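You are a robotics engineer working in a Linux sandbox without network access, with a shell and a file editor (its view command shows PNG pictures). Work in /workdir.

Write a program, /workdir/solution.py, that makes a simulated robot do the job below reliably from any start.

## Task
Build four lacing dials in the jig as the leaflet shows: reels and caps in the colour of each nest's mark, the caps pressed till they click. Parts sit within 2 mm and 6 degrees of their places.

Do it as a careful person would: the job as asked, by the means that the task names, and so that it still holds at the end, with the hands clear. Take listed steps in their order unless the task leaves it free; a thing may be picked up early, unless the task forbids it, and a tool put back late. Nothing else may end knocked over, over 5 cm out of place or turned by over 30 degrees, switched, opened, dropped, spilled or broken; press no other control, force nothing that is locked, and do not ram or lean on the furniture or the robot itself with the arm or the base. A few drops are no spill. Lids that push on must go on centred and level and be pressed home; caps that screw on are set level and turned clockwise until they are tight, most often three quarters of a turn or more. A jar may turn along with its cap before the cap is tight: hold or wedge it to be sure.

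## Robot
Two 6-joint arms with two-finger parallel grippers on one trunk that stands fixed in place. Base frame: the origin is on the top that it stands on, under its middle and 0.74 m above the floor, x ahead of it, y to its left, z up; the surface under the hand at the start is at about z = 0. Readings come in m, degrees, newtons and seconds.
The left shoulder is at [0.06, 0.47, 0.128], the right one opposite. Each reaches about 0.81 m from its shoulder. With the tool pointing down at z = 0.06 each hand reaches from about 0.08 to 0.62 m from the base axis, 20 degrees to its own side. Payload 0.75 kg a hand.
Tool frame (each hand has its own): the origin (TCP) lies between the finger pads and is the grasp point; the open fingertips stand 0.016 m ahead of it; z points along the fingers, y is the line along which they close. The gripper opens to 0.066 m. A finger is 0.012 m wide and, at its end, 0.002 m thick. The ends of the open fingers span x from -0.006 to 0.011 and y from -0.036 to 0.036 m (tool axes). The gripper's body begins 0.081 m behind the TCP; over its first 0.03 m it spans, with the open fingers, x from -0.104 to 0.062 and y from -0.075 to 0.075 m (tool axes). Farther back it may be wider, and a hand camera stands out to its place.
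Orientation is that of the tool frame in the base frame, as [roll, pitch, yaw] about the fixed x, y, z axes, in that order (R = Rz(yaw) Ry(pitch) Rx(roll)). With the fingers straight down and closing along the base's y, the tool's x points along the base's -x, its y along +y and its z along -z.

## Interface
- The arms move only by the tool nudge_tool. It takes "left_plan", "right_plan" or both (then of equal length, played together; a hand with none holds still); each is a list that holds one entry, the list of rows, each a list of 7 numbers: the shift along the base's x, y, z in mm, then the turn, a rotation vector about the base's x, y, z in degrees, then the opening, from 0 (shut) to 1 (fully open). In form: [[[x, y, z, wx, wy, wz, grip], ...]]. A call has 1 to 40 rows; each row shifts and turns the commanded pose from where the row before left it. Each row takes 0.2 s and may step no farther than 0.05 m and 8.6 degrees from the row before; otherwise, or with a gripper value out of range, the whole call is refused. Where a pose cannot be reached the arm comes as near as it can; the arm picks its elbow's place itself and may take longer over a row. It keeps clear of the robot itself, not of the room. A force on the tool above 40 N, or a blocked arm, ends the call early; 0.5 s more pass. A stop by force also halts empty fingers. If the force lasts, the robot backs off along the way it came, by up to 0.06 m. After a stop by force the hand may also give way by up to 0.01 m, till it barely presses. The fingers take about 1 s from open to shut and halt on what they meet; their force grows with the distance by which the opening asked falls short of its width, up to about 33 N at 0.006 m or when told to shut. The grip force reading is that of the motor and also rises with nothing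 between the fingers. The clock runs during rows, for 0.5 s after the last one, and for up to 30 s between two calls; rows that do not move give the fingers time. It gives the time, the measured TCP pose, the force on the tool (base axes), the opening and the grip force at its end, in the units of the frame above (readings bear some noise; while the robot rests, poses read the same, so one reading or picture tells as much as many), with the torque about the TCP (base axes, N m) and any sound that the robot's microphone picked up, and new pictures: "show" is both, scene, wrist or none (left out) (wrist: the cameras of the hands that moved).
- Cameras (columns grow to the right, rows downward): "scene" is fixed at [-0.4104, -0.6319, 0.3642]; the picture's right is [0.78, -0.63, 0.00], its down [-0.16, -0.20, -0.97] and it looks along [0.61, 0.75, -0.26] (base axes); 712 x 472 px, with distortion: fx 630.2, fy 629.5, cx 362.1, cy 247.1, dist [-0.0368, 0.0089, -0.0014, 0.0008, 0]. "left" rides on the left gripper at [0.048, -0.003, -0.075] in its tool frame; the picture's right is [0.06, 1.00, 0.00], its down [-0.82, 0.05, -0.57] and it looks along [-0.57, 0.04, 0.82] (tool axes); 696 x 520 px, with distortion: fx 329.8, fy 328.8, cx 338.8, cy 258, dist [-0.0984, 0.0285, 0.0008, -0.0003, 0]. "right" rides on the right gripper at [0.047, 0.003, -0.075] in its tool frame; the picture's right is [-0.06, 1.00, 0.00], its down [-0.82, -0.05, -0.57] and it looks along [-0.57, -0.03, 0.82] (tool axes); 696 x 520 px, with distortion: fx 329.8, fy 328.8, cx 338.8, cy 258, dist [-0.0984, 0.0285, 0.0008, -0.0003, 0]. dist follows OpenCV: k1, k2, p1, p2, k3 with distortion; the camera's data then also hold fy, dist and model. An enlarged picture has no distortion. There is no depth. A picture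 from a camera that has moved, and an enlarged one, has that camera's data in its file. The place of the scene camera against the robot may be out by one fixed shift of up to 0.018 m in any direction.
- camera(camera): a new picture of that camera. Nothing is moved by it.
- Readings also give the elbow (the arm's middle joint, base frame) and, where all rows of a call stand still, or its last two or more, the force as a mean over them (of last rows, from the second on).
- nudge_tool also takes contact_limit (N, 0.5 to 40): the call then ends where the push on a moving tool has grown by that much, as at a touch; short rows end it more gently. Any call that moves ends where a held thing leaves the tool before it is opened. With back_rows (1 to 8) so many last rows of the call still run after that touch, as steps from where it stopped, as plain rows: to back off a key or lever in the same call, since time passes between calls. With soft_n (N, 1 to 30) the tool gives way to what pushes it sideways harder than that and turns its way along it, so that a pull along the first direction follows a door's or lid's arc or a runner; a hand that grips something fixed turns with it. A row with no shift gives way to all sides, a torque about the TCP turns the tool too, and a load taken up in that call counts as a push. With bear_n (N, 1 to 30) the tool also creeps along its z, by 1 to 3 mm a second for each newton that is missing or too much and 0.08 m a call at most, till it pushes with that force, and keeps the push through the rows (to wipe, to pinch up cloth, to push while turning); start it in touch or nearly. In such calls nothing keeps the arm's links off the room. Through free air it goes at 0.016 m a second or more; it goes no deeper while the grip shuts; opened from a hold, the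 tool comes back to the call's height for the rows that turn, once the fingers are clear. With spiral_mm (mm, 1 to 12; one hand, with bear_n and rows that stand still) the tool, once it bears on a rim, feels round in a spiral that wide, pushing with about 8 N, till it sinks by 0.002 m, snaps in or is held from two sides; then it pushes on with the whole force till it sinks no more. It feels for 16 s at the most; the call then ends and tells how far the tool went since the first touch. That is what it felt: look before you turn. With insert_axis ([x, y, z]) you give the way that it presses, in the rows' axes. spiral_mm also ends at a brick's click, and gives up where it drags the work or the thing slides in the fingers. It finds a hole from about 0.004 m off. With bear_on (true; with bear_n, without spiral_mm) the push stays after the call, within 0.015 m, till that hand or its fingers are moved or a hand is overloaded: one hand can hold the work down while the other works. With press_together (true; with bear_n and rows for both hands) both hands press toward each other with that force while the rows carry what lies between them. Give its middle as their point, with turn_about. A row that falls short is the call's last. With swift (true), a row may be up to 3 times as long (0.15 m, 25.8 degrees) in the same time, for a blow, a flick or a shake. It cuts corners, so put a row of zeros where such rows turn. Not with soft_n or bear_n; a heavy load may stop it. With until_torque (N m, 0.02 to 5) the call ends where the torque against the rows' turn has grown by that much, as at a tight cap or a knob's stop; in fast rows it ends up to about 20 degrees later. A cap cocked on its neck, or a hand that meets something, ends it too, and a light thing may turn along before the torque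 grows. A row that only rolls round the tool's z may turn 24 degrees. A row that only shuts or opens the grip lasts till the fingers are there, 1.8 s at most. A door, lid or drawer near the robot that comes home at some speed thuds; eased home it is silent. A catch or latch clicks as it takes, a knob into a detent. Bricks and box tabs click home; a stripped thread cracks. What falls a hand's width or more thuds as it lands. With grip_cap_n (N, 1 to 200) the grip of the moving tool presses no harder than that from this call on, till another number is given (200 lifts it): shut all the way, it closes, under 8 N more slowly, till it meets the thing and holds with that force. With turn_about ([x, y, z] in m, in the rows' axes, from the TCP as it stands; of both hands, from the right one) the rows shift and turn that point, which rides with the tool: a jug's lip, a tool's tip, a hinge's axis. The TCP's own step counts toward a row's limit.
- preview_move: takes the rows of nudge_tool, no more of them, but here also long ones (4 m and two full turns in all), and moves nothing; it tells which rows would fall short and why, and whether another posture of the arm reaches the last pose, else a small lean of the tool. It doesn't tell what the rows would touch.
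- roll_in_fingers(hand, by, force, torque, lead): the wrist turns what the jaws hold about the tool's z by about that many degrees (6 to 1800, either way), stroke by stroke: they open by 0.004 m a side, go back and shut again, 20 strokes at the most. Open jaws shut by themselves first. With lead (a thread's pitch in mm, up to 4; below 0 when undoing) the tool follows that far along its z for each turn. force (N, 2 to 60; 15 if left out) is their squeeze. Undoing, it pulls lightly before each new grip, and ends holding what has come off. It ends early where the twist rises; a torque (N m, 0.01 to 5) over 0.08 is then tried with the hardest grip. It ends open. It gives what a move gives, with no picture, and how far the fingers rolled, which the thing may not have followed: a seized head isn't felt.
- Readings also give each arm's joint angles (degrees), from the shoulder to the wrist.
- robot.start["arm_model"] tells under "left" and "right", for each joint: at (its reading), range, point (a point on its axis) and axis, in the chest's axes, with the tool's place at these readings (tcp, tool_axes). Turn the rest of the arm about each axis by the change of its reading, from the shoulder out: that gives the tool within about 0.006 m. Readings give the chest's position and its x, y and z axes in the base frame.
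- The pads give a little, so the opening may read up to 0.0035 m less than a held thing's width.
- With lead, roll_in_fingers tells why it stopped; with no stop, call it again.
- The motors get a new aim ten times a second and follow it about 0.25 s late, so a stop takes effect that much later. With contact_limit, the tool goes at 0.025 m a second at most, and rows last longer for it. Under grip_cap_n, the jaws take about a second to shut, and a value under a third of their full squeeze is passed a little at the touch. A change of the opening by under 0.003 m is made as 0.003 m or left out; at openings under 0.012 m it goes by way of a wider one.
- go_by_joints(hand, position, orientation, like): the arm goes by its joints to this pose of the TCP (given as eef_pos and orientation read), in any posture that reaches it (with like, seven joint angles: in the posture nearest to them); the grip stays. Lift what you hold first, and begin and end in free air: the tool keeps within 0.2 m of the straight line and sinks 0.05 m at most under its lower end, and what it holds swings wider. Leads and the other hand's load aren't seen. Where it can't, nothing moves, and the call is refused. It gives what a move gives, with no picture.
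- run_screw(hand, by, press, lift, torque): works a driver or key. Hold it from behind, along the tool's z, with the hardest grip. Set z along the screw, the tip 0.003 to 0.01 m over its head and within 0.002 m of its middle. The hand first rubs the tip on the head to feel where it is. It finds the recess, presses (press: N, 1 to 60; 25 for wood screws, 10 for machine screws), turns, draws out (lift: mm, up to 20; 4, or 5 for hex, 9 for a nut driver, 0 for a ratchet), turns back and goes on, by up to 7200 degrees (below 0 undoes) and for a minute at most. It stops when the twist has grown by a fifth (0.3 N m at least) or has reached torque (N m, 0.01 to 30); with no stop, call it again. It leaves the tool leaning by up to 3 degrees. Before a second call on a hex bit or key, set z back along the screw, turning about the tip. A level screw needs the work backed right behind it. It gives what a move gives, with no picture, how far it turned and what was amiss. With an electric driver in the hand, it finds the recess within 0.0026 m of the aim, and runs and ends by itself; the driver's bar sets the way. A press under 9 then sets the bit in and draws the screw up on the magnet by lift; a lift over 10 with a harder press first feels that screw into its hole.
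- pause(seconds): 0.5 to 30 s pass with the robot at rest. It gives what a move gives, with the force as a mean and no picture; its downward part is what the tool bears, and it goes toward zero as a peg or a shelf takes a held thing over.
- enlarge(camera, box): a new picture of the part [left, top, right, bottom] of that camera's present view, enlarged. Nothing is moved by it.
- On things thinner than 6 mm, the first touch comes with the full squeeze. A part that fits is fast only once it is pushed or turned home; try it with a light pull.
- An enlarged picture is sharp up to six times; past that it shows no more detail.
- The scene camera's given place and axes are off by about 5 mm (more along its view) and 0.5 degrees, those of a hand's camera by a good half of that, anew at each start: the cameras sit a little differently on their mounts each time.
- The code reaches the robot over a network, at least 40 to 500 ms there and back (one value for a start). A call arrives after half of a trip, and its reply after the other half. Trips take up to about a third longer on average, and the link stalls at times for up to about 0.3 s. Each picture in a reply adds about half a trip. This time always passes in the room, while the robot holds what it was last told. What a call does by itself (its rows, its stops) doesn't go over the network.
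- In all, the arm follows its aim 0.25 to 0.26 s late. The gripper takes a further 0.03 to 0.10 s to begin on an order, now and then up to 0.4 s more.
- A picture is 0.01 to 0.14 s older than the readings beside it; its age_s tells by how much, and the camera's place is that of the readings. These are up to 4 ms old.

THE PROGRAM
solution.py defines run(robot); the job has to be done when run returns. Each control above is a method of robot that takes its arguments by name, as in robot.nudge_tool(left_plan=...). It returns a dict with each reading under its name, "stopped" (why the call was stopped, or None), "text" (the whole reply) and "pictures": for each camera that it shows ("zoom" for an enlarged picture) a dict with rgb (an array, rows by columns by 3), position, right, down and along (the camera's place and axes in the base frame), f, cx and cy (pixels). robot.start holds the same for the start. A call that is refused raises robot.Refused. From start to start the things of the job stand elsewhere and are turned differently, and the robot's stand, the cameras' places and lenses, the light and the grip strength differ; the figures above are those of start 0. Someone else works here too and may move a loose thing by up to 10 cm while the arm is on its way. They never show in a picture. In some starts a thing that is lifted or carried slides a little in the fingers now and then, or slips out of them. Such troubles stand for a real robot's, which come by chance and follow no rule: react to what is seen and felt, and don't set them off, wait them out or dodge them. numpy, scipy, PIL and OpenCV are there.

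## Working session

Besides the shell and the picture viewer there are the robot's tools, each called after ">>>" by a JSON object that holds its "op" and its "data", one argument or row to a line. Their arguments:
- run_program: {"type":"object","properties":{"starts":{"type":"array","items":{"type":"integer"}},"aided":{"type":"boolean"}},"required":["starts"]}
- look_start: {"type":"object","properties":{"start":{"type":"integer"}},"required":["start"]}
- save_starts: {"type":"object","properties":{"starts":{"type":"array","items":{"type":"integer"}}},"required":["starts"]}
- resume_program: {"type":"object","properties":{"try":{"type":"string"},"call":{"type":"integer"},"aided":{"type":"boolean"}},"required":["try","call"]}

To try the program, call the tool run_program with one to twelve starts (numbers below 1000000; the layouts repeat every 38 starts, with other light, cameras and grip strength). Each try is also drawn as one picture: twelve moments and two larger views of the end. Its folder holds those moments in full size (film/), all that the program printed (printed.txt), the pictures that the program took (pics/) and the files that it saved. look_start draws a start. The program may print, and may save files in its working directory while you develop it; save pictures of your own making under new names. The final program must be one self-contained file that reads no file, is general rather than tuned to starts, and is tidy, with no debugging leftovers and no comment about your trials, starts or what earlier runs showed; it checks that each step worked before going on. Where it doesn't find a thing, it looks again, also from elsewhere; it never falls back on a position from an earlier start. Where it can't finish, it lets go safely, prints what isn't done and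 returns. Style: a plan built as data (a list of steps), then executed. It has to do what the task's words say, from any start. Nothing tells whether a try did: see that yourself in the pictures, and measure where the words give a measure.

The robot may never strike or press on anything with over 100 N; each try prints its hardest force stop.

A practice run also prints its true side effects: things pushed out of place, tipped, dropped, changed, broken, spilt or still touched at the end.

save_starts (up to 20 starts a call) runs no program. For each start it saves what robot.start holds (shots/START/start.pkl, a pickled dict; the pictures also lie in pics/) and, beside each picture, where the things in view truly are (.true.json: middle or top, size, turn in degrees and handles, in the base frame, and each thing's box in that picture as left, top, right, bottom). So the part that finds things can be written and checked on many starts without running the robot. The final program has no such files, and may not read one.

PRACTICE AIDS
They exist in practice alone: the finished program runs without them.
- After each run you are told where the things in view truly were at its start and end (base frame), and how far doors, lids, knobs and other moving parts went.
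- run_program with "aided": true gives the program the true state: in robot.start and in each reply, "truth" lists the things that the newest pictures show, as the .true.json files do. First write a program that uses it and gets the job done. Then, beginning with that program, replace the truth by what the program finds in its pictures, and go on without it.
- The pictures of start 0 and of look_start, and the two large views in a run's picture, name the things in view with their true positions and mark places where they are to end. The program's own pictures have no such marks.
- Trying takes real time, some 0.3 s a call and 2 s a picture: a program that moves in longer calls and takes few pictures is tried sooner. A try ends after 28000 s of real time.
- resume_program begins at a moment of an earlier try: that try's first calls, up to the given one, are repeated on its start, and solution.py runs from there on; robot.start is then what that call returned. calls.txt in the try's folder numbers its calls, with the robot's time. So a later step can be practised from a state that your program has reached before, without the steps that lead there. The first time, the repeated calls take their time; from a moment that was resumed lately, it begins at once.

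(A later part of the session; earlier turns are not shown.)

```bash
cd /workdir && cat src/80_job.py
```

```text
# ---------------------------------------------------------------------------- the job

JIG_SEARCH = ((228, 10, 195, 0), (292, 25, 180, 0), (230, 100, 220, 0), (230, 30, 200, -180),
              (300, 110, 220, 0), (300, 60, 220, -180), (250, 100, 240, -90), (250, 100, 240, 80))
SURVEY = ((280, 120, 0), (280, 320, 90), (280, 370, 30), (280, 420, -30), (160, 220, -120),
          (200, 170, -180))
HOME = (270, 430, 170)
RELAY_COST = 15.0
FEELERS = ((0, 0), (0, 0), (0.7, 0), (-0.7, 0), (0, 0.7), (0, -0.7))    # shifts for tries at a seat


def tool_for(arm, place):
    """The tool's pose, nearest to its present one, that puts the held part at a place."""
    spin = (place.inverse() @ arm.tool @ arm.held.pose).yaw
    if arm.held.kind is HOUSING:
        spin -= wrap(spin, np.pi)
    return place @ Pose.flat(0, 0, 0, spin) @ arm.held.pose.inverse()


def held_miss(arm, target):
    """How far the held part's foot is from where it would be with the tool at a target."""
    return (arm.tool @ arm.held.pose).t - (target @ arm.held.pose).t


class Job:
    def __init__(self, robot):
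        self.robot = robot
        self.arms = [Arm(robot, "left"), Arm(robot, "right")]
        self.bench = Bench(self.arms)
        self.calibration = self.bench.calibration
        self.doubted = []           # nests whose dial has looked cocked
        self.disturbed = None       # the nest at which a part was tried and did not come to sit

    def go(self, arm, goal, then=()):
        for other in self.arms:
            if other is not arm:
                self.park(other)
        go(self.bench, arm, goal, then)

    def park(self, arm):
        home = stance_at(HOME[0], HOME[1] * arm.side, HOME[2])
        if np.linalg.norm((arm.stance - home)[:3]) > 30:
            go(self.bench, arm, home)

    # ------------------------------------------------------------------------ looking

    def view_from(self, arm, stance):
        """A picture from a stance, or None if the hand does not get there."""
        arm.grip = 1.0
        try:
            self.go(arm, stance)
        except Setback:
            return None
        return arm.look()

    def views_of(self, place, heights, arms=None):
        """Pictures of a place, each from the next of these heights and from another side."""
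        used = []
        for height in heights:
            options = []
            for arm, yaw, back in product(arms or self.arms, YAWS[::2], (10, 60, 130)):
                if all(abs(wrap(yaw - other)) > 50 * DEG for other in used[-2:]):
                    stance = facing(arm, (*(place[:2] - back * turn(UP * yaw)[:2, 0]), height), yaw)
                    cost = (strain(self.bench, arm, stance) + back / 20 + apart(arm.stance, place) / 100
                            + abs(wrap(yaw - self.bench.jig.yaw)))
                    options += [(cost, arm, stance)] if cost < np.inf else []
            for _, arm, stance in sorted(options, key=lambda option: option[0])[:3]:
                view = self.view_from(arm, stance)
                if view:
                    used.append(stance[3])
                    yield arm, view
                    break

    def calibrate(self, hand):
        """Find the fingers in the hand's picture, then the jig from several sides."""
        arm, bench = self.arms[hand], self.bench
        fingers = fit_fingers(self.robot.start["pictures"][arm.name], arm)
        for yaw in (0, -0.6, 0.6):
            if fingers.share > 0.7 and self.calibration.saw_fingers(arm, fingers):
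                break
            self.go(arm, stance_at(250, 320 * arm.side, 150, yaw))
            fingers = fit_fingers(arm.look().picture, arm)
        stances = [stance_at(x, y * arm.side, z, yaw * arm.side * DEG) for x, y, z, yaw in JIG_SEARCH]
        if bench.marks:
            x, y, _ = bench.jig((-40, 0, 0))
            place = (max(x, 200), arm.side * max(y * arm.side, 25), 180)
            stances.insert(0, facing(arm, place, bench.jig.yaw))
        for stance in stances:
            view = self.view_from(arm, stance)
            marks, fit = view and find_jig(view) or (None, None)
            if fit and not bench.marks:
                self.calibration.expect_jig(view.pose @ fit.pose)
            if fit and self.calibration.saw_jig(arm, fit):
                bench.marks = marks
                break
        else:
            raise Setback("the jig was not found")
        bench.note(arm, arm.view_of(view.picture))
        nest = max((bench.jig((-5, y, 0)) for y in NEST_Y), key=lambda place: place[1] * arm.side)
        for _, view in self.views_of(nest, (80, 130, 110, 190), [arm]):
            fit = bench.fit_jig(arm, view, 10)
            trace('calib', fit and round(fit.share, 2), arm.stance)  #D
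            if fit:
                self.calibration.saw_jig(arm, fit)
        log(arm.name, round(fingers.share, 2), arm.errors[:6] / DEG, arm.errors[6:9], bench.jig.t)  #D

    def tour(self, arm, shift=0):
        """Pictures that cover this hand's half of the bench."""
        for x, y, z, yaw in np.insert(SURVEY, 2, 240, axis=1) + shift:
            view = self.view_from(arm, stance_at(x, y * arm.side, z, yaw * arm.side * DEG))
            if view:
                yield arm, view

    def survey(self, hand):
        for arm, view in self.tour(self.arms[hand]):
            self.bench.note(arm, view)
        trace([(p.colour[0]+p.kind.name[:2],int(p.pose.t[0]),int(p.pose.t[1])) for p in self.bench.loose])  #D
        keep('map',gap=self.bench.leaflet_gap,bare=self.bench.seen_bare,pale=self.bench.seen_pale,taken=self.bench.taken.copy(),spots=self.bench.free_spots(RING,None))  #D

    def search(self, kind, colour):
        """Look for a part where such parts were last seen, then over the whole bench."""
        bench = self.bench
        shift = np.random.uniform((-30, -40, -70, -30), (50, 40, 0, 30))
        last_seen = [part.pose.t for part in bench.missing[::-1] if part.is_a(kind, colour)][:2]
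        tours = [self.views_of(place, (170, 200, 170)) for place in last_seen]
        for arm, view in chain(*tours, *(self.tour(arm, shift) for arm in self.arms)):
            bench.note(arm, view)
            if any(part.is_a(kind, colour) for part in bench.loose) or self.hunt(arm, view, kind, colour):
                return
        raise Setback(f"no {colour} {kind.name} is in sight")

    def identify(self, arm, view, guess):
        """How a part truly lies that seems to lie so, by an enlarged picture; or None."""
        kind, colour, point = guess.kind, guess.colour, guess.middle
        close = arm.look_closely(view, point, kind.radius + 20)
        guesses = self.bench.guesses(arm, close, kind, colour, [point], count=14)
        keep('fallen', kind=kind.name, colour=colour, arm=arm.name, guess=guess.pose, cam=close.pose, mount=arm.mount, opening=arm.opening, point=point, jig=self.bench.jig, green=self.bench.green[arm], known=[(p.kind.name, p.colour, p.pose.R, p.pose.t) for p in self.bench.loose + self.bench.built()])  #D
        if not guesses or guesses[0][0] < 0.45:
            log('identify', kind.name, 'no', guesses and round(guesses[0][0], 2), point, true_near(self.robot, point, guess))  #D
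            return None
        floor = JIG_TOP * (self.bench.depth_in_jig(point) > 12)
        part, share = fit_fallen(close, [Part(kind, colour, pose) for _, pose in guesses] + [guess], floor)
        log('identify', kind.name, round(guesses[0][0], 2), round(share, 2), part.middle, round(part.pose.tilt / DEG), round(part.lowest, 1), true_near(self.robot, part.middle, part))  #D
        NOTES[-1][2]['pose'] = ('pose', (close.pose.inverse() @ part.pose).R, (close.pose.inverse() @ part.pose).t)  #D
        return self.bench.rested(part, close.pose.t) if share > (0.63 if kind is HOUSING else 0.52) else None

    def hunt(self, arm, view, kind, colour):
        """Look all over a view for a part that may lie anyhow; True if it was found."""
        keep('hunt', kind=kind.name, colour=colour, arm=arm.name, cam=view.pose, mount=arm.mount, opening=arm.opening, jig=self.bench.jig, green=self.bench.green[arm], known=[(p.kind.name, p.colour, p.pose.R, p.pose.t) for p in self.bench.loose + self.bench.built()])  #D
        self.bench.note_ground(view, self.bench.masks(arm, view))
        tried = []
        for score, pose in self.bench.guesses(arm, view, kind, colour, self.bench.tiles(view)):
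            guess = Part(kind, colour, pose)
            if score > 0.4 and len(tried) < 3 and all(apart(guess.middle, other) > 14 for other in tried):
                tried.append(guess.middle)
                part = self.identify(arm, view, guess)
                if part:
                    self.take_in(arm, part)
                    return True
        return False

    def take_in(self, arm, part):
        """Enter a part that was found after a fall; it may have come to rest in its place."""
        nest = None if part.kind is CAP else self.bench.nest_of(part)
        if nest is None or not self.confirm(arm, part, nest):
            self.bench.take_in(part)

    def find_dropped(self):
        """Look for the part that fell: round the place where it did, then along the jig."""
        bench, part = self.bench, self.bench.dropped
        places = [(part.middle, (100, 130, 170))] + [(bench.jig((0, y, 0)), (110, 110)) for y in (70, -70)]
        views = (pair for place, heights in places for pair in self.views_of(place, heights))
        if not any(self.hunt(arm, view, part.kind, part.colour) for arm, view in views):
            bench.missing.append(part)
        bench.dropped = None

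    def sight_jig(self, arm, view):
        """The jig's pose as this hand sees it from where it stands."""
        fit = self.bench.fit_jig(arm, view, 4) or self.bench.fit_jig(arm, view, 10)
        if fit is None:
            raise Setback("the jig does not show")
        trace('jig', (view.pose @ fit.pose).t - self.bench.jig.t, (view.pose @ fit.pose).tilt / DEG, fit.matched, round(fit.share, 2))  #D
        keep('jig', pose=fit.pose)  #D
        self.calibration.saw_jig(arm, fit)
        return arm.tool @ arm.mount @ fit.pose

    # ------------------------------------------------------------------------ picking

    def settle(self, arm, target, slack, tries=5, point=TIP):
        """Correct until a point of the tool is within slack (sideways, upward) of its target."""
        for _ in range(tries):
            arm.move(target)
            miss = arm.tool(point) - target(point)
            trace('  settle', miss, turn_vector(arm.tool.R @ target.R.T) / DEG)  #D
            if np.hypot(*miss[:2]) < slack[0] and abs(miss[2]) < slack[1]:
                break
        return miss

    def examine(self, arm, view, part):
        """Find from close by just where a part stands that was seen upright on the bench."""
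        bench, kind = self.bench, part.kind
        found = [seen for seen in bench.note(arm, view)
                 if seen.is_a(kind, part.colour) and apart(seen.pose.t, part.pose.t) < 14]
        if part not in bench.loose and not found:
            raise Setback(f"the {kind.name} is not where it was")
        if not found:
            return self.examine_fallen(arm, view, part)
        part = found[0]
        close = arm.look_closely(view, part.middle, kind.radius + 9)
        fit = fit_shape(close, part.shape, close.pose.inverse() @ part.pose,
                        spread_of(kind, 4, 3, 0.4, 10), 3)
        keep('standing', kind=kind.name, colour=part.colour, arm=arm.name, pose=fit.pose, cam=view.pose, mount=arm.mount, opening=arm.opening)  #D
        trace('standing', kind.name, part.pose.t, (view.pose @ fit.pose).t, round(fit.share, 2), fit.matched)  #D
        part.pose = close.pose @ fit.pose
        if fit.share < 0.65 or kind.is_disc and not shows_its_top(close, part):
            return self.examine_fallen(arm, view, part)
        self.calibration.saw_on_bench(arm, fit)
        part.pose = arm.tool @ arm.mount @ fit.pose
        return part

    def examine_fallen(self, arm, view, part):
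        """Find from close by just how a part lies; it is a setback if that is not as was thought."""
        bench, kind = self.bench, part.kind
        bench.loose.remove(part)
        seen = self.identify(arm, view, part)
        if seen is None:
            bench.dropped = part
            raise Setback(f"the {kind.name} does not show clearly")
        pose = seen.pose
        self.take_in(arm, seen)
        if (seen not in bench.loose or seen.fallen != part.fallen or apart(seen.middle, part.middle) > 14
                or pose.R[:, 2] @ part.pose.R[:, 2] < np.cos(14 * DEG)):
            raise Setback(f"the {kind.name} lies otherwise than it seemed")
        seen.pose = pose
        return seen

    def pick(self, hold, part):
        """Look at a loose part from just above, then grip it."""
        arm, bench = hold.arm, self.bench
        arm.grip = hold.opening / FULL_OPENING
        bench.failed.append(hold)
        self.go(arm, stance_over(hold, part), [hold.stance])
        part = (self.examine_fallen if part.fallen else self.examine)(arm, arm.look(), part)
        hold.stance = stance = stance_round(arm, part, *hold.stance[3:])
        if bench.clearance(stance, hold.opening, part, part.floor) < 0.8:
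            raise Setback(f"something stands too near the {part.kind.name}")
        if not arm.may_follow(arm.line(hand_pose(toward(stance, arm.pivots[0], 1.5)), 8)):
            raise NoWay(f"the {part.kind.name} is too near the robot")
        self.grip(arm, part, stance)
        bench.loose.remove(part)
        bench.failed.pop()

    def grip(self, arm, part, stance):
        """Lower the open fingers round a part that was just seen, and shut them."""
        over, near, target = (hand_pose(raised(arm, stance, z)) for z in (part.highest + 5, stance[2] + 3, 0))
        point = grip_point(stance[4])
        self.settle(arm, over, (2.2, 4), point=point)
        if self.settle(arm, near, (1.8, 2), 3, point)[2] > 3.0:
            raise Setback(f"the fingers met something at the {part.kind.name}")
        self.settle(arm, target, (1.5, 0.8), 4, point)
        opening = arm.grip * FULL_OPENING
        arm.set_opening(0)
        trace('grip', arm.opening, arm.reply[arm.name + '_grasp_force'], arm.tool(point) - target(point))  #D
        if not arm.grips(part):
            arm.set_opening(opening)
            raise Setback(f"the fingers missed the {part.kind.name}")
        arm.held = part.moved(arm.tool.inverse())
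        arm.held.pose.t[1] -= arm.held.waist[1]

    def measure_held(self, arm, view):
        """Find how the part sits in the fingers."""
        held, kind = arm.held, arm.held.kind
        if not arm.grips(held):
            raise Setback(f"the {kind.name} has slipped")
        close = arm.look_closely(view, arm.tool(held.middle), kind.radius + 7)
        fit = fit_held(close, held.moved(arm.mount.inverse()), arm.mount.R[1])
        keep('held', kind=kind.name, colour=held.colour, arm=arm.name, pose=fit.pose, cam=view.pose, mount=arm.mount, opening=arm.opening)  #D
        step = held.pose.step_to(arm.mount @ fit.pose)  #D
        (log if fit.share < 0.6 or np.abs(step[:3]).max() > 1.8 else trace)('held', kind.name, (arm.mount @ fit.pose).t, step[:3], step[3:] / DEG, round(fit.share, 2), fit.matched)  #D
        if fit.share < 0.5:
            raise Setback(f"the {kind.name} sits askew in the fingers")
        held.pose = arm.mount @ fit.pose

    def let_go(self, arm, spare=8, resting=True):
        if resting:
            arm.relax()
        part, arm.held = arm.held.moved(arm.tool), None
        arm.set_opening(part.width + spare)
        return part

    def set_down(self, hold):
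        """Put the held part on the bench: upright if it nearly is, else as the hold turns it."""
        arm, bench, kind = hold.arm, self.bench, hold.arm.held.kind
        bench.failed.append(hold)
        self.go(arm, raised(arm, hold.stance, hold.stance[2] + 38), hold.margins)
        bench.note(arm, arm.look())
        if any(apart(p.pose.t, hold.stance) < p.kind.radius + kind.radius + 6 for p in bench.loose):
            raise Setback("the free spot is taken")
        if not arm.grips(arm.held):
            raise Setback(f"the {kind.name} has slipped")
        target = hand_pose(hold.stance)
        if (target @ arm.held.pose).tilt < 8 * DEG and not arm.held.fallen:
            target = tool_for(arm, Pose.flat(*hold.stance[:2], 0, (arm.tool @ arm.held.pose).yaw))
        fingertips = target(hand_points(arm.held.width))[:, 2].min()
        target = target.shifted(UP * -min(arm.held.moved(target).lowest, fingertips + 0.5))
        self.settle(arm, target.shifted(UP * 7), (3, 2), 3)
        for depth in (1.5, 4.0):
            arm.push(target.shifted(UP * -depth))
            if held_miss(arm, target)[2] < 0.5:
                break
        trace('set down', held_miss(arm, target), arm.held.moved(arm.tool).pose.tilt / DEG)  #D
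        part = self.let_go(arm, 14 if arm.held.fallen else 8)
        bench.failed.pop()
        if part.fallen or part.pose.tilt > 10 * DEG:
            bench.dropped = part
        else:
            bench.take_in(part)

    # ------------------------------------------------------------------------ placing

    def target_at_seat(self, arm, nest):
        """The tool's pose that seats the held part, by what the camera now shows of part and jig."""
        view = arm.look()
        jig = self.sight_jig(arm, view)
        self.measure_held(arm, view)
        return tool_for(arm, jig @ self.bench.seat(nest, arm.held.kind))

    def try_entry(self, arm, target):
        """Line the held part up just over its place and lower it lightly; True if it went in."""
        kind = arm.held.kind
        way = kind.entry - kind.seat
        self.settle(arm, target.shifted(UP * (way + 2.4)), (0.7, 1.2), 5, arm.held.pose.t)
        before = held_miss(arm, target)  #D
        for depth in (2.8, 4.0, 5.5):
            arm.push(target.shifted(UP * (way - depth)))
            trace('  try', kind.name, before - UP * way, held_miss(arm, target) - UP * way)  #D
            sunk = way - held_miss(arm, target)[2]
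            if sunk > (1.3 if kind is HOUSING else 2.0):
                return True
            if sunk < depth - 3.3 and depth > 3:
                break
        return False

    def lower(self, arm, target):
        """Lower a part that has gone in to its seat; the reel only until the fingers near the housing."""
        rest = 15.5 - arm.held.pose.inverse()(TIP)[2] if arm.held.kind is REEL else -1.0
        for depth in (0, 1.5):
            if held_miss(arm, target)[2] > rest + 1.6:
                arm.push(target.shifted(UP * (rest - depth)))
        trace('  in', arm.held.kind.name, held_miss(arm, target), arm.reply[arm.name + '_ft_force'])  #D
        return held_miss(arm, target)[2] < max(rest, 0) + 2.8

    def press(self, arm):
        """Press the held cap ever harder; True once it has been heard to snap home."""
        angles, point, light = arm.angles, arm.tool(arm.held.pose.t), arm.aim
        for newtons in (8, 15, 21, 27, 33):
            if has_snapped(arm) or not arm.bear(angles, newtons, point):
                break
            trace('  press', newtons, arm.tool(arm.held.pose.t) - point, arm.reply[arm.name + '_ft_force'], arm.heard)  #D
        arm.send([light.shifted(UP * -1.5)])
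        return has_snapped(arm)

    def insert(self, arm, nest):
        """Bring the held part from just over its nest down to its seat."""
        kind, arm.heard = arm.held.kind, ""
        for shift in FEELERS:
            self.tries = getattr(self, 'tries', 0) + 1  #D
            target = self.target_at_seat(arm, nest).shifted((*shift, 0))
            self.disturbed = nest
            down = self.try_entry(arm, target) and self.lower(arm, target)
            if down and kind is RING:
                between = arm.tool.inverse() @ self.target_at_seat(arm, nest)
                trace('  check', between.t, between.tilt / DEG)  #D
                down = between.tilt < 6 * DEG
            if kind is CAP:
                down = has_snapped(arm) or held_miss(arm, target)[2] < 5 and self.press(arm)
            if down:
                return
            arm.move(target.shifted(UP * (kind.entry - kind.seat + 9)))
        raise Setback(f"the {kind.name} would not go in")

    def inspect(self, arm, part, seat):
        """Where a part lies that should be at a seat, in the jig's frame; None if it does not show."""
        view = arm.look()
        jig = self.sight_jig(arm, view)
        close = arm.look_closely(view, jig(seat(UP * part.kind.height / 2)), 28)
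        to_camera = close.pose.inverse() @ jig
        fit = fit_shape(close, part.kind.nested(part.colour), to_camera @ seat,
                        spread_of(part.kind, 2, 2, 3, 3), 3)
        keep('seated', kind=part.kind.name, colour=part.colour, pose=fit.pose, guess=to_camera @ seat, cam=close.pose, mount=arm.mount, opening=arm.opening)  #D
        step = seat.step_to(to_camera.inverse() @ fit.pose)  #D
        log('seated', part.kind.name[:4], arm.name[0], self.__dict__.pop('tries', 0), step[:3], step[3:] / DEG, round(fit.share, 2), fit.matched, true_near(self.robot, self.bench.jig(seat.t), part))  #D
        return to_camera.inverse() @ fit.pose if fit.share > 0.55 else None

    def confirm(self, arm, part, nest):
        """Whether a part is seen to sit in its place; if so, it counts as part of the dial."""
        seat, dial = self.bench.seat(nest, part.kind), self.bench.dials[nest]
        dial.append(Part(part.kind, part.colour, seat))
        try:
            pose = self.inspect(arm, dial[-1], seat)
        finally:
            part = dial.pop()
        if not (pose and is_seated(part.kind, pose, seat)):
            return False
        dial.append(replace(part, pose=Pose.flat(*(pose.t + seat.t)[:2] / 2, part.kind.seat)))
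        return True

    def place(self, hold, nest):
        """Put the held part in its nest, and see that it sits there; a cap is heard to."""
        arm, bench, kind = hold.arm, self.bench, hold.arm.held.kind
        bench.failed.append(hold)
        self.go(arm, raised(arm, hold.stance, hold.stance[2] + kind.entry - kind.seat + 12), hold.margins)
        self.insert(arm, nest)
        part = self.let_go(arm, 6.5, resting=False) if kind is REEL else self.let_go(arm)
        if kind is CAP:
            bench.dials[nest].append(Part(kind, part.colour, bench.seat(nest, kind)))
        else:
            bench.dropped = part
        for rise in (36, 20):
            arm.move(arm.tool.shifted(UP * rise), step=12)
            if kind is CAP or self.confirm(arm, part, nest):
                bench.dropped = self.disturbed = None
                bench.failed.pop()
                return
        raise Setback(f"the {kind.name} does not sit in its place")

    def look_at_dial(self, nest):
        """Take a hand over a nest; returns it, and the pose of the dial's top part if that shows."""
        bench, top = self.bench, self.bench.dials[nest][-1]
        holds = [hold_at_nest(bench, arm, top, nest, lean, YAWS[::2])
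                 for arm, lean in product(self.arms, NEST_LEANS)]
        hold = min(filter(None, holds), key=lambda hold: hold.cost + apart(hold.arm.stance, hold.stance) / 50)
        bench.failed.append(hold)
        hold.arm.grip = (2 * CAP.radius + 11) / FULL_OPENING
        self.go(hold.arm, raised(hold.arm, hold.stance, TRAVEL + 6), hold.margins)
        pose = self.inspect(hold.arm, top, top.pose)
        if pose and is_seated(top.kind, pose, top.pose):
            bench.failed.pop()
        return hold.arm, pose

    def review(self, nest):
        """After a setback at a nest, see that the part fitted there before has not come out."""
        if any(self.look_at_dial(nest)[1] for _ in range(3)):
            self.disturbed = None
        else:
            self.bench.dropped = self.bench.dials[nest].pop().moved(self.bench.jig)

    def check_dial(self, nest):
        """Look at a finished dial from above; one that is cocked on its nest's edge is set in again."""
        cap = self.bench.dials[nest][-1]
        arm, pose = self.look_at_dial(nest)
        if pose and is_seated(CAP, pose, cap.pose):
            return
        if pose and nest in self.doubted:
            self.reseat(arm, nest, Part(CAP, cap.colour, self.bench.jig @ pose))
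        self.doubted.append(nest)
        raise Setback("the dial does not sit in its place")

    def reseat(self, arm, nest, cap):
        """Lift a dial a little by its cap, line it up with its nest and lower it."""
        self.grip(arm, cap, stance_round(arm, cap, *arm.stance[3:]))
        try:
            arm.move(arm.tool.shifted(UP * 2))
            target = self.target_at_seat(arm, nest)
            self.settle(arm, target.shifted(UP * 3.5), (0.5, 1.2), 5, arm.held.pose.t)
            self.lower(arm, target)
        finally:
            self.let_go(arm)

    def routes_for(self, part, nest):
        """The ways to get a part on toward a nest: (cost, first hold, second hold, ends at the nest)."""
        if part.fallen:
            return [(route_cost(r), *r, False) for r in righting_routes(self.bench, part)]
        routes = [(route_cost(r), *r, True) for r in direct_routes(self.bench, part, nest)]
        if min((route[0] for route in routes), default=np.inf) > RELAY_COST + 10:
            routes += [(route_cost(r) + RELAY_COST, *r, False) for r in relay_routes(self.bench, part, nest)]
        return routes

    def next_move(self, kind, nest):
        """Choose a part for a nest and its route; one that lies on the jig goes first."""
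        bench, colour = self.bench, self.bench.colour_for(nest, kind)
        if not any(part.is_a(kind, colour) for part in bench.loose):
            self.search(kind, colour)
        parts = [part for part in bench.loose if part.is_a(kind, colour)]
        for choice in ([part for part in parts if part.fallen], [part for part in parts if not part.fallen]):
            options = [(cost - bench.jig.inverse()(part.pose.t)[1] / 30, part, *route)
                       for part in choice for cost, *route in self.routes_for(part, nest)]
            if options:
                cost, part, start, end, direct = min(options, key=lambda option: option[0])  #D
                (trace if direct and cost < 15 else log)('==', nest, part.colour, kind.name, start.arm.name, np.int32(start.stance[:3]), np.int32(start.stance[3:] / DEG), 'direct' if direct else 'right' if part.fallen else 'relay', np.int32(end.stance[:3]), np.int32(end.stance[3:] / DEG), round(cost, 1))  #D
                return min(options, key=lambda option: option[0])[1:]
        bench.barred.clear()
        raise Setback(f"no hand gets at a {colour} {kind.name}")

    def bring(self, kind, nest):
        """Take a part to its nest, or to a place on the bench from which it can go there."""
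        part, start, end, direct = self.next_move(kind, nest)
        try:
            self.pick(start, part)
        except NoWay:
            self.bench.barred.append(self.bench.failed.pop())
            return
        if direct:
            self.place(end, nest)
        else:
            self.set_down(end)

    def fit_part(self, kind, nest):
        """Work on a nest until its dial has this part, and all that belong under it."""
        bench, dial = self.bench, self.bench.dials[nest]
        for _ in range(40):
            covered = any(apart(part.middle, bench.jig((0, NEST_Y[nest], 0))) < 35 for part in bench.loose)
            if bench.dropped:
                self.find_dropped()
            elif len(dial) > KINDS.index(kind):
                return
            elif dial and self.disturbed == nest and not covered:
                self.review(nest)
            else:
                self.bring(KINDS[len(dial)], nest)
        raise Setback(f"the {kind.name} did not get within reach of its nest")

    # ------------------------------------------------------------------------ finishing

    def recover(self):
        """After a setback: lift the hands into the open, and stand what is still held on the bench."""
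        for arm in self.arms:
            if arm.held and arm.opening < arm.held.width - 6:
                self.bench.dropped, arm.held = arm.held.moved(arm.tool), None
            lifted = raised(arm, arm.stance, TRAVEL)
            for stance in (lifted, toward(lifted, np.array([300, 250 * arm.side]), 25)):
                if arm.stance[2] < 2 * TRAVEL:
                    arm.draw_to(stance)
            if arm.held:
                lean = arm.stance[4]
                hold = hold_at_free_spot(self.bench, arm, arm.held.moved(arm.tool), lean, arm, LEANS[:5])
                if hold is None:
                    raise Setback("there is no free spot on the bench")
                self.set_down(hold)

    def withdraw(self):
        """Take the hands away, facing the jig; a part still held is let go just over the bench."""
        for arm in self.arms:
            self.park(arm)
            if arm.held:
                part = arm.held.moved(arm.tool)
                tops = [other.highest for other in self.bench.loose if apart(other.middle, part.middle) < 60]
                arm.push(arm.tool.shifted(UP * (max(tops, default=0) + 1 - part.lowest)), step=12)
                self.let_go(arm)
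                self.park(arm)
        for arm in self.arms:
            self.view_from(arm, stance_at(HOME[0], HOME[1] * arm.side, HOME[2] + 20, -80 * DEG * arm.side))


def has_snapped(arm):
    return "snap" in arm.heard or "click" in arm.heard
```

```bash
cd /workdir && cat src/00_head.py src/50_find.py src/90_plan.py && cat tr.sh && ls runs | tail -30 && ls runs/047_start129 runs/047_start129/pics | head -60
```

```text
"""Build four lacing dials in the jig: housing, reel, ratchet ring and cap in each nest.

Lengths are in mm and angles in radians unless a name says otherwise.  The arms' own readings are
a few degrees off, so each arm is calibrated against the jig, and every part is brought to its
place by what the hand's camera sees of both the part and the jig.
"""
import copy
from dataclasses import dataclass, replace
from functools import cache
from itertools import chain, permutations, product

import cv2
import numpy as np
from scipy.optimize import least_squares
from scipy.spatial.transform import Rotation

DEG = np.pi / 180
UP = np.array([0.0, 0.0, 1.0])


# ---------------------------------------------------------------------------- poses

def turn(vector):
    return cv2.Rodrigues(np.asarray(vector, float))[0]


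def turn_vector(matrix):
    return Rotation.from_matrix(matrix).as_rotvec()


def wrap(angle, period=2 * np.pi):
    return (angle + period / 2) % period - period / 2


class Pose:
    """A rigid frame: `a @ b` chains frames, `a(points)` maps points out of the frame."""

    def __init__(self, R=None, t=(0, 0, 0)):
        self.R = np.eye(3) if R is None else np.asarray(R, float)
        self.t = np.array(t, float)

    @classmethod
    def flat(cls, x, y, z=0.0, yaw=0.0):
        return cls(turn(UP * yaw), (x, y, z))

    def __matmul__(self, other):
        return Pose(self.R @ other.R, self(other.t))

    def __call__(self, points):
        return np.asarray(points, float) @ self.R.T + self.t

    def inverse(self):
        return Pose(self.R.T, -self.t @ self.R)

    def nudged(self, step):
        """The frame shifted by step[:3] and turned by step[3:], both in its own axes."""
        return self @ Pose(turn(step[3:]), step[:3])

    def step_to(self, other):
        between = self.inverse() @ other
        return np.r_[between.t, turn_vector(between.R)]

    def shifted(self, shift):
        return Pose(self.R, self.t + shift)

    @property
    def yaw(self):
        return np.arctan2(self.R[1, 0], self.R[0, 0])

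    @property
    def tilt(self):
        return np.arccos(np.clip(self.R[2, 2], -1, 1))


# ---------------------------------------------------------------------------- finding things

BENCH = np.array([(-200.0, -690.0), (680.0, 690.0)])       # where loose parts are looked for


def blobs(mask):
    closed = cv2.morphologyEx(np.uint8(mask), cv2.MORPH_CLOSE, np.ones((3, 3), np.uint8))
    outlines = cv2.findContours(closed, cv2.RETR_EXTERNAL, cv2.CHAIN_APPROX_NONE)[0]
    return [outline[:, 0] for outline in outlines if len(outline) >= 16]


def find_marks(view, masks):
    """The coloured oblongs that could be the jig's marks: (colour, middle)."""
    marks = []
    for colour in ("red", "blue"):
        for outline in blobs(masks[..., COLOURS.index(colour)] * view.clear):
            footprint = np.float32(view.on_level(outline, JIG_TOP)[:, :2])
            middle, sides, _ = cv2.minAreaRect(footprint)
            if 27 < max(sides) < 46 and 5 < min(sides) < 13 and view.shows(outline).all():
                marks.append((colour, np.array(middle)))
    return marks


def find_jig(view):
    """The colours of the marks from left to right and the jig's fit, if all four marks show."""
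    bench = bench_colour(view)
    marks = [] if bench is None else find_marks(view, colour_masks(view, bench))
    model = np.array([(np.mean(MARK_X), y, 0) for y in NEST_Y])
    spread, found = np.array([20, 20, 20, 0.04, 0.04, 0.1]), []
    for row in permutations(marks[:8], 4):
        colours, middles = zip(*row)
        steps = np.diff(middles, axis=0)
        lengths = np.linalg.norm(steps, axis=1)
        if np.abs(lengths - 66).max() > 14 or np.abs(steps - steps.mean(axis=0)).max() > 9:
            continue
        level = Pose.flat(*np.mean(middles, axis=0), JIG_TOP, np.arctan2(*steps[1] * (1, -1)))
        guess = view.pose.inverse() @ level @ Pose.flat(-np.mean(MARK_X), 0)
        pixels = view.project(np.c_[middles, [JIG_TOP] * 4])
        step = least_squares(lambda s: np.r_[(view.pixels(guess.nudged(s)(model)) - pixels).ravel(),
                                             s / spread], np.zeros(6)).x
        pose = guess.nudged(step)
        for _ in range(3):
            fit = fit_shape(view, jig_shape(colours, range(4)), pose, spread, 1.2)
            pose = fit.pose
        if fit.share > 0.55:
            found.append((colours, fit))
    return max(found, key=lambda pair: pair[1].share, default=None)


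def fit_fingers(picture, arm):
    view = View(picture, Pose())
    shape, given = fingers_shape(arm.opening), arm.given_mount.inverse()
    fits = [fit_shape(view, shape, given.shifted((0, 0, depth)), [3] * 3 + [0.3 * DEG] * 3, 8)
            for depth in (-6, -3, 0, 3, 6)]
    return max(fits, key=lambda fit: fit.matched)


def silhouette(view, part, corner, size):
    mask = np.zeros(size[::-1], np.uint8)
    for points in part.hulls():
        pixels = np.int32((view.project(points) - corner) * 8)
        cv2.fillConvexPoly(mask, cv2.convexHull(pixels), 1, shift=3)
    return mask > 0


def middle_of(mask):
    return np.argwhere(mask).mean(axis=0)[::-1]


def explain_blob(view, masks, outline, kind, colour):
    """Lay an upright part over a blob: how well it covers it (0 to 1), and the part."""
    margin = int(np.ptp(outline, axis=0).max() * 0.6) + 4
    corner = np.maximum(outline.min(axis=0) - margin, 0)
    end = np.minimum(outline.max(axis=0) + margin, view.size)
    window = np.s_[corner[1]:end[1], corner[0]:end[0]]
    clear = view.clear[window] > 0
    blob = cv2.fillPoly(np.zeros(clear.shape, np.uint8), [cv2.convexHull(outline - corner)], 1) > 0
    blob &= clear
    if masks[window][blob, COLOURS.index(colour)].mean() < 0.35:
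        return 0.0, None
    target = view.on_level(middle_of(blob) + corner, kind.height / 3)[0]
    footprint = view.on_level(outline, 1.0)[:, :2]
    if not 0.9 < np.ptp(footprint, axis=0).max() / kind.radius < 4.5:
        return 0.0, None
    best, place = (0.0, None), target * (1, 1, 0)
    for yaw in np.arange(0, np.pi, 15 * DEG) if kind is HOUSING else (0.0,):
        for _ in range(4):
            part = Part(kind, colour, Pose.flat(*place, yaw))
            model = silhouette(view, part, corner, end - corner)
            if not np.any(model & clear):
                return best
            place = place + target - view.on_level(middle_of(model & clear) + corner, kind.height / 3)[0]
        around = cv2.dilate(np.uint8(model), np.ones((9, 9), np.uint8)).astype(bool) & clear & ~model
        if np.any(around) and masks[window][around, 0].mean() > 0.5:
            overlap = np.sum(model & blob) / np.sum((model & clear) | blob)
            best = max(best, (overlap, part), key=lambda pair: pair[0])
    return best


def find_parts(view, masks):
    """The loose parts that stand upright on the bench in this view."""
    parts = []
    for colour in COLOURS[1:]:
        for outline in blobs(masks[..., COLOURS.index(colour)] * view.clear):
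            place = view.on_level(outline.mean(axis=0), 5.0)[0]
            if np.any(place[:2] < BENCH[0]) or np.any(place[:2] > BENCH[1]):
                continue
            if np.linalg.norm((place - view.pose.t)[:2]) > max(1.5 * view.pose.t[2], 170):
                continue
            overlap, part = max((explain_blob(view, masks, outline, kind, colour)
                                 for kind in KINDS if colour in kind.colours), key=lambda pair: pair[0])
            if overlap > 0.76:
                whole = view.shows(view.project(np.vstack(part.hulls(2.0)))).mean()
                part.doubt = np.linalg.norm(place - view.pose.t) * (1 if whole > 0.97 else 4)
                part.overlap = overlap  #D
                if whole > 0.7:
                    parts.append(part)
    return parts


def fit_held(view, part, closing):
    """Fit a held part, posed in the camera's frame; it may have tipped about the closing axis."""
    view, fits = view.for_edges_of(part.kind), []
    for angle in (0, -8, 8, -16, 16, -26, 26):
        spin = turn(closing * angle * DEG)
        guess = Pose(spin, part.waist - spin @ part.waist) @ part.pose
        for search in (3, 1.2):
            fit = fit_shape(view, part.shape, guess, spread_of(part.kind, 2, 1.5, 2.5, 5), search)
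            guess = fit.pose
        fits.append(fit)
        if fit.share > 0.8:
            break
    return max(fits, key=lambda fit: fit.matched)


# ---------------------------------------------------------------------------- the plan

@dataclass(frozen=True)
class Step:
    words: str
    action: callable
    arguments: tuple = ()


def fitting(kind, nest):
    return Step(f"fit a {kind.name} in nest {nest + 1} from the left", Job.fit_part, (kind, nest))


def checking(nest):
    return Step(f"check the dial in nest {nest + 1}", Job.check_dial, (nest,))


LEFT, RIGHT = 0, 1
OTHER_NESTS = (1, 2, 3)
ATTEMPTS = 30
PLAN = [
    Step("calibrate the left arm at the jig", Job.calibrate, (LEFT,)),
    Step("calibrate the right arm at the jig", Job.calibrate, (RIGHT,)),
    Step("look over the right of the bench", Job.survey, (RIGHT,)),
    Step("look over the left of the bench", Job.survey, (LEFT,)),
    *(fitting(kind, 0) for kind in (HOUSING, REEL, RING, CAP)),
    checking(0),
    *(fitting(kind, nest) for kind in (HOUSING, REEL, RING) for nest in OTHER_NESTS),
    *(step for nest in OTHER_NESTS for step in (fitting(CAP, nest), checking(nest))),
    checking(0),
    Step("take the hands away", Job.withdraw),
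]


def attempt(job, action, *arguments):
    """Do something once; returns what went wrong, or None."""
    try:
        action(job, *arguments)
    except (Setback, job.robot.Refused, ArithmeticError, LookupError, ValueError, cv2.error) as setback:
        say(setback)  #D
        if not isinstance(setback, Setback): import traceback; say(traceback.format_exc())  #D
        return str(setback) or type(setback).__name__
    return None


def carry_out(job, step):
    """Do a step, tidying up after each setback; returns the last setback if it never worked."""
    for _ in range(ATTEMPTS):
        setback = attempt(job, step.action, *step.arguments)
        if setback is None:
            return None
        if all(attempt(job, Job.recover) for _ in range(8)):
            break
    return setback


def run(robot):
    job = Job(robot)
    for number, step in enumerate(PLAN):
        setback = carry_out(job, step)
        if setback:
            carry_out(job, PLAN[-1])
            print(f"Stopped: {setback}. Not done:", "; ".join(step.words for step in PLAN[number:]))
            return
    print("Four dials are built and their caps have snapped home.")
#!/bin/bash
awk -F'[][]' -v a=$2 -v b=$3 '$2>=a && $2<=b' /workdir/runs/$1/trace.txt | cut -c1-${4:-150}
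044_start2
044_start5
044_start9
045_start2
045_start5
045_start9
046_start114
046_start115
046_start116
046_start117
046_start118
046_start119
046_start120
046_start121
046_start122
046_start123
046_start124
046_start125
047_start126
047_start127
047_start128
047_start129
047_start130
047_start131
047_start132
047_start133
047_start134
047_start135
047_start136
047_start137
runs/047_start129:
calls.txt
film
film.png
log.pkl
pics
printed.txt
solution.py
trace.txt

runs/047_start129/pics:
000_left.json
000_left.png
000_right.json
000_right.png
000_scene.json
000_scene.png
006_left.json
006_left.png
009_left.json
009_left.png
012_left.json
012_left.png
016_left.json
016_left.png
020_left.json
020_left.png
024_left.json
024_left.png
027_left.json
027_left.png
031_left.json
031_left.png
035_left.json
035_left.png
042_right.json
042_right.png
046_right.json
046_right.png
049_right.json
049_right.png
052_right.json
052_right.png
056_right.json
056_right.png
060_right.json
060_right.png
064_right.json
064_right.png
067_right.json
067_right.png
071_right.json
071_right.png
076_right.json
076_right.png
080_right.json
080_right.png
083_right.json
083_right.png
086_right.json
```

```bash
cd /workdir && cat src/60_bench.py && sed -n 1,90p runs/047_start129/calls.txt | cut -c1-160
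```

```text
# ---------------------------------------------------------------------------- the bench

CELL = 5.0
LEAFLET_LEAN, LEAFLET_HEIGHT = 0.35, 275.0
BODY = np.array([(x, y, z) for z in (-81, -150) for x in (-35, 25) for y in (-75, -38, 0, 38, 75)]
                + [(x, y, z) for z in (-81, -150) for x in (-104, -70) for y in (-25, 25)]
                + [(x, y, z) for x, z in ((45, -66), (57, -68), (62, -81)) for y in (-16, 0, 16)])


@cache
def hand_points(opening):
    """Points on the outside of the fingers and of the gripper's body, in the tool's frame."""
    fingers = [(x, side * (opening / 2 + out), TIP[2] - rise)
               for rise in (0, 4, 8, 13, 19, 26, 40, 60) for side in (1, -1)
               for x in np.linspace(-1 - 0.36 * rise, 10 + 0.2 * rise, 3) for out in (0, 3 + 0.44 * rise)]
    return np.vstack([fingers, BODY])


def gap_to_box(points, box):
    return np.linalg.norm(np.maximum(np.maximum(box[0] - points, points - box[1]), 0), axis=1)


def gap_to_tube(points, radius, top, stretch=0.0, foot=-np.inf):
    out = np.hypot(np.maximum(np.abs(points[:, 0]) - stretch, 0), points[:, 1]) - radius
    return np.hypot(np.maximum(out, 0), points[:, 2] - np.clip(points[:, 2], foot, top))


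class Bench:
    """What the cameras have shown so far: loose parts, the dials in the jig, and the leaflet."""

    def __init__(self, arms):
        self.arms = arms
        self.calibration = Calibration(arms)
        self.marks = None
        self.loose = []
        self.dials = [[] for _ in NEST_Y]       # the parts in each nest, posed in the jig's frame
        self.green = {}
        self.failed = []                        # holds that did not work
        self.barred = []                        # holds that the robot would not go to
        self.missing = []                       # parts as they were last seen before they went
        self.dropped = None                     # a part that fell and has not been seen since
        self.extent = np.zeros((2, 2))          # the box round all parts seen, which lies on the bench
        x, y = np.meshgrid(*(np.arange(low, high, CELL) for low, high in BENCH.T), indexing="ij")
        self.cells = np.stack([x, y, 0 * x], -1)
        self.seen_bare, self.seen_pale, self.taken = np.zeros((3, *x.shape), bool)
        self.leaflet_gap = np.full(x.shape, 1000.0)

    @property
    def jig(self):
        return self.calibration.jig

    def built(self):
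        return [part.moved(self.jig) for dial in self.dials for part in dial]

    def seat(self, nest, kind):
        """Where a part belongs, in the jig's frame: in the nest, on the housing, or a cap on the ring."""
        dial = self.dials[nest]
        x, y = dial[-1 if dial[-1].kind is RING else 0].pose.t[:2] if dial else (0, NEST_Y[nest])
        return Pose.flat(x, y, kind.seat)

    def colour_for(self, nest, kind):
        return kind.colours[0] if len(kind.colours) == 1 else self.marks[nest]

    def known_hulls(self, arm):
        """Hulls round the parts in the jig, those that have fallen, and the one in this hand."""
        parts = self.built() + [part for part in self.loose if part.fallen]
        parts += [arm.held.moved(arm.tool)] if arm.held else []
        return [hull for part in parts for hull in part.hulls(2.5)]

    def masks(self, arm, view):
        green = bench_colour(view)
        if green is not None:
            self.green[arm] = green
        return colour_masks(view, self.green[arm])

    def note(self, arm, view):
        """Bring the map up to date with a view; returns the loose parts that it shows."""
        view = view.without([self.jig(corners(PLATE + [(-2, -2, 0), (2, 2, 1)]))] + self.known_hulls(arm))
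        masks = self.masks(arm, view)
        self.note_ground(view, masks)
        found = find_parts(view, masks)
        for old in [part for part in self.loose if not part.fallen]:
            new = min(found, key=lambda part: apart(part.pose.t, old.pose.t), default=None)
            if new and apart(new.pose.t, old.pose.t) < 20:
                if apart(new.pose.t, old.pose.t) < 10 and new.doubt > 1.5 * old.doubt:
                    found[found.index(new)] = old
                self.loose.remove(old)
            elif is_gone(view, masks, old):
                self.lose(old)
        self.loose += found
        places = np.vstack([self.extent, *(part.pose.t[:2] for part in found)])
        self.extent = np.array([places.min(axis=0), places.max(axis=0)])
        return found

    def tiles(self, view):
        """Points over the bench and the jig that this view shows from near by."""
        step = round(TILE / CELL - 0.5)
        points = self.cells[::step, ::step].reshape(-1, 3)
        points = points + np.outer(np.where(gap_to_box(self.jig.inverse()(points), PLATE) < 10, 25, 9), UP)
        rays = view.pose.t - points
        near = np.linalg.norm(rays[:, :2], axis=1) < 1.1 * view.pose.t[2]
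        gaps = np.min([self.gap_to_leaflet(points + rays * share) for share in (0, 0.15, 0.3)], axis=0)
        return points[near & (gaps > 0) & view.shows(view.project(points))]

    def guesses(self, arm, view, kind, colour, points, count=1):
        """Scored poses, best first, in which a part that is not on the map may lie near these points."""
        masks = colour_masks(view, self.green[arm])
        parts, mask = self.loose + self.built(), masks[..., COLOURS.index(colour)]
        alike = [hull for part in parts if part.colour == colour for hull in part.hulls(1.0)]
        alike += [self.jig(corners(np.array([(MARK_X[0] - 1, y - 19, 0), (MARK_X[1] + 1, y + 19, 0)])))
                  for y, mark in zip(NEST_Y, self.marks) if mark == colour]
        edges = joined([jig_shape(self.marks, range(4)).inner, *plate_edges(-JIG_TOP)]).moved(self.jig)
        known = view.covered_by([edges.points] + [hull for part in parts for hull in part.hulls(3.0)])
        layers = np.float32(np.dstack([mask, mask * (1 - view.covered_by(alike)), view.near(edges, 1.8),
                                       np.maximum(masks[..., 0], known)]))
        guesses = (guesses_near(view, layers, kind, colour, point, count) for point in points)
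        return sorted(chain(*guesses), key=lambda guess: -guess[0])

    def rested(self, part, eye):
        """A part that was made out in a picture, slid along the line of sight onto the surface that
        it nearly rests on; None if it cannot lie so, or is on the map already."""
        inside = self.depth_in_jig(part.middle)
        floors = [floor for floor, may in ((0.0, inside < 5), (JIG_TOP - 0.7, inside > -5)) if may]
        rise = min((part.lowest - floor for floor in floors), key=abs)
        others = [other for other in self.loose + self.built() if other.is_a(part.kind, part.colour)]
        if (not -9 < rise < (30 if inside > -15 else 13)
                or any(np.linalg.norm(other.middle - part.middle) < 6.5 for other in others)):
            return None
        ray = part.middle - eye
        return replace(part, pose=part.pose.shifted(-0.7 * rise * ray / ray[2])) if rise < 5 else part

    def nest_of(self, part):
        """The nest in which a part is due next, if it lies about there; else None."""
        in_jig = self.jig.inverse() @ part.pose
        for nest, dial in enumerate(self.dials):
            due = len(dial) == KINDS.index(part.kind) and part.colour == self.colour_for(nest, part.kind)
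            if due and apart(in_jig.t, self.seat(nest, part.kind).t) < 7 and in_jig.tilt < 12 * DEG:
                return nest
        return None

    def depth_in_jig(self, point):
        """How far inside the jig's outline a point lies."""
        in_jig = self.jig.inverse()(point)
        return np.minimum(in_jig - PLATE[0], PLATE[1] - in_jig)[:2].min()

    def take_in(self, part):
        """Enter a part that was found after a fall, as standing or as fallen."""
        part.fallen = 2 if part.pose.tilt > 125 * DEG else int(part.pose.tilt > 10 * DEG or part.lowest > 5)
        part.floor = JIG_TOP * (self.depth_in_jig(part.middle) > 0)
        if not part.fallen:
            part.pose, part.doubt = Pose.flat(*part.pose.t[:2], 0, part.pose.yaw), 300.0
        self.loose.append(part)

    def lose(self, part):
        self.loose = [other for other in self.loose if other is not part]
        self.missing.append(part)

    def note_ground(self, view, masks):
        """Map what is bare; the leaflet is the large patch behind the jig that no view has shown bare."""
        in_camera = view.pose.inverse()(self.cells)
        pixels = view.pixels(in_camera)
        shown = view.shows(pixels) & (in_camera[..., 2] > 0.6 * np.linalg.norm(in_camera, axis=-1))
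        bare = cv2.erode(masks[..., 0], np.ones((7, 7), np.uint8))
        self.seen_bare |= shown & (view.sample(bare, pixels) > 0.5)
        self.taken[shown] = view.sample(cv2.blur(masks[..., 0], (3, 3)), pixels)[shown] < 0.3
        self.seen_pale |= shown & (view.sample(masks[..., 0], pixels) < 0.5)
        patch = np.uint8(self.seen_pale & ~self.seen_bare & (self.jig.inverse()(self.cells)[..., 0] > 50))
        patch = cv2.morphologyEx(patch, cv2.MORPH_OPEN, np.ones((15, 15), np.uint8))
        self.leaflet_gap = np.minimum(cv2.distanceTransform(1 - patch, cv2.DIST_L2, 5), 200) * CELL

    def gap_to_leaflet(self, points):
        shifted = points[:, :2] - np.outer(points[:, 2], LEAFLET_LEAN * self.jig.R[:2, 0])
        cell = np.clip(np.int32((shifted - BENCH[0]) / CELL + 0.5), 0, np.array(self.leaflet_gap.shape) - 1)
        return np.maximum(self.leaflet_gap[cell[:, 0], cell[:, 1]], points[:, 2] - LEAFLET_HEIGHT)

    def gap_to_tall(self, points, hands=()):
        """The least distance from these points to the leaflet, the post, the arms' bases and
        these hands."""
        gaps = [self.gap_to_leaflet(points), gap_to_tube(points, 45, 60), gap_to_tube(points, 28, 600)]
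        gaps += [gap_to_tube(points - arm.pivots[0] * (1, 1, 0), 70, 150) for arm in self.arms]
        gaps += [gap_to_tube(points - hand * (1, 1, 0), 130, 600) for hand in hands]
        return min(gap.min() for gap in gaps)

    def clearance(self, stance, opening, ignored, floor):
        """The least distance from a hand to the arms' base plates, the parts, and the jig unless
        that is the floor on which it works."""
        points = hand_pose(stance)(hand_points(opening))
        gaps = [gap_to_box(self.jig.inverse()(points + UP * 6 * (floor > 0)), PLATE).min()]
        gaps += [gap_to_tube(points - arm.pivots[0] * (1, 1, 0), 105, 12).min() for arm in self.arms]
        for part in self.loose + self.built():
            if part is not ignored and apart(part.pose.t, points[0]) < 200:
                local = part.pose.inverse()(points)
                gaps += [gap_to_tube(local, outer, high, stretch, low).min()
                         for _, outer, low, high, stretch in part.shape.solids]
        return min(gaps)

    def free_spots(self, kind, ignored):
        """Places seen bare in front of the robot where a part could stand, and the room there."""
        x, y = self.cells[::2, ::2, 0], np.abs(self.cells[::2, ::2, 1])
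        farthest = min(460, self.extent[1, 0] + 20)
        chosen = self.seen_bare[::2, ::2] & (y < 300) & (x > 200 - 0.25 * y) & (x < farthest)
        spots = self.cells[::2, ::2][chosen]
        unknown = cv2.distanceTransform(np.uint8(~self.taken), cv2.DIST_L2, 5)[::2, ::2][chosen] * CELL
        gaps = [gap_to_box(self.jig.inverse()(spots), PLATE) - 5, unknown + 3]
        gaps += [np.linalg.norm(spots - other.pose.t, axis=1) - other.kind.radius
                 for other in self.loose if other is not ignored]
        room = np.min(gaps, axis=0) - kind.radius
        return spots[room > 9], room[room > 9]

    def fit_jig(self, arm, view, search):
        empty = [nest for nest, dial in enumerate(self.dials) if not dial]
        view = view.without(self.known_hulls(arm))
        pose = view.pose.inverse() @ self.jig
        for reach in (search, 1.2):
            fit = fit_shape(view, jig_shape(self.marks, empty), pose, [5] * 3 + [DEG] * 3, reach)
            pose = fit.pose
        return fit if fit.share > 0.55 and fit.matched > 50 else None


def apart(a, b):
    return np.hypot(a[0] - b[0], a[1] - b[1])


def is_seated(kind, pose, seat):
    between = seat.inverse() @ pose
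    highest, steepest = {HOUSING: (1.5, 4), REEL: (4, 5.5), RING: (1.8, 5), CAP: (1.1, 3)}[kind]
    square = kind is not HOUSING or abs(wrap(between.yaw, np.pi)) < 12 * DEG
    return (np.hypot(*between.t[:2]) < 3 and -5 < between.t[2] < highest
            and between.tilt < steepest * DEG and square)


def is_gone(view, masks, part):
    """Whether the view shows bare bench where the part was."""
    points = np.vstack(part.hulls())
    if view.pose.inverse()(points)[:, 2].min() < 20 or view.shows(view.project(points)).mean() < 0.9:
        return False
    return masks[view.covered_by(part.hulls()) > 0, 0].mean() > 0.8
1 0.2 s preview_move
2 3.1 s nudge_tool
3 3.2 s preview_move
4 5.2 s nudge_tool
5 5.3 s camera
6 5.5 s preview_move
7 7.2 s nudge_tool
8 7.3 s camera
9 7.6 s preview_move
10 9.4 s nudge_tool
11 9.5 s camera
12 9.8 s preview_move
13 16.8 s nudge_tool
14 16.9 s camera
15 17.1 s preview_move
16 24.2 s nudge_tool
17 24.3 s camera
18 24.5 s preview_move
19 31.6 s nudge_tool
20 31.7 s camera
21 31.9 s preview_move
22 35.9 s nudge_tool
23 36.0 s camera
24 36.6 s preview_move
25 40.6 s nudge_tool
26 40.7 s camera
27 41.1 s preview_move
28 44.3 s nudge_tool
29 44.4 s camera
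30 44.8 s preview_move
31 49.8 s nudge_tool
32 50.0 s preview_move
33 57.0 s nudge_tool
34 57.1 s camera
35 57.4 s preview_move
36 64.4 s nudge_tool
37 64.6 s camera
38 64.8 s preview_move
39 66.4 s nudge_tool
40 66.5 s camera
41 66.7 s preview_move
42 68.5 s nudge_tool
43 68.7 s camera
44 68.9 s preview_move
45 76.0 s nudge_tool
46 76.1 s camera
47 76.3 s preview_move
48 83.3 s nudge_tool
49 83.5 s camera
50 83.7 s preview_move
51 90.8 s nudge_tool
52 90.9 s camera
53 91.1 s preview_move
54 95.1 s nudge_tool
55 95.2 s camera
56 95.5 s preview_move
57 102.3 s nudge_tool
58 102.4 s camera
59 102.8 s preview_move
60 111.4 s nudge_tool
61 113.2 s nudge_tool
62 113.3 s camera
63 113.6 s preview_move
64 120.7 s nudge_tool
65 120.8 s camera
66 121.0 s preview_move
67 122.6 s nudge_tool
68 122.7 s camera
69 122.9 s preview_move
70 124.7 s nudge_tool
71 124.9 s camera
72 125.1 s preview_move
73 132.2 s nudge_tool
74 132.3 s camera
75 132.5 s preview_move
76 139.6 s nudge_tool
77 139.7 s camera
78 139.9 s preview_move
79 147.0 s nudge_tool
80 147.1 s camera
81 147.3 s preview_move
82 151.3 s nudge_tool
83 151.4 s camera
84 151.7 s preview_move
85 158.5 s nudge_tool
86 158.6 s camera
87 159.0 s preview_move
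88 167.8 s nudge_tool
89 169.7 s nudge_tool
90 169.8 s camera
```

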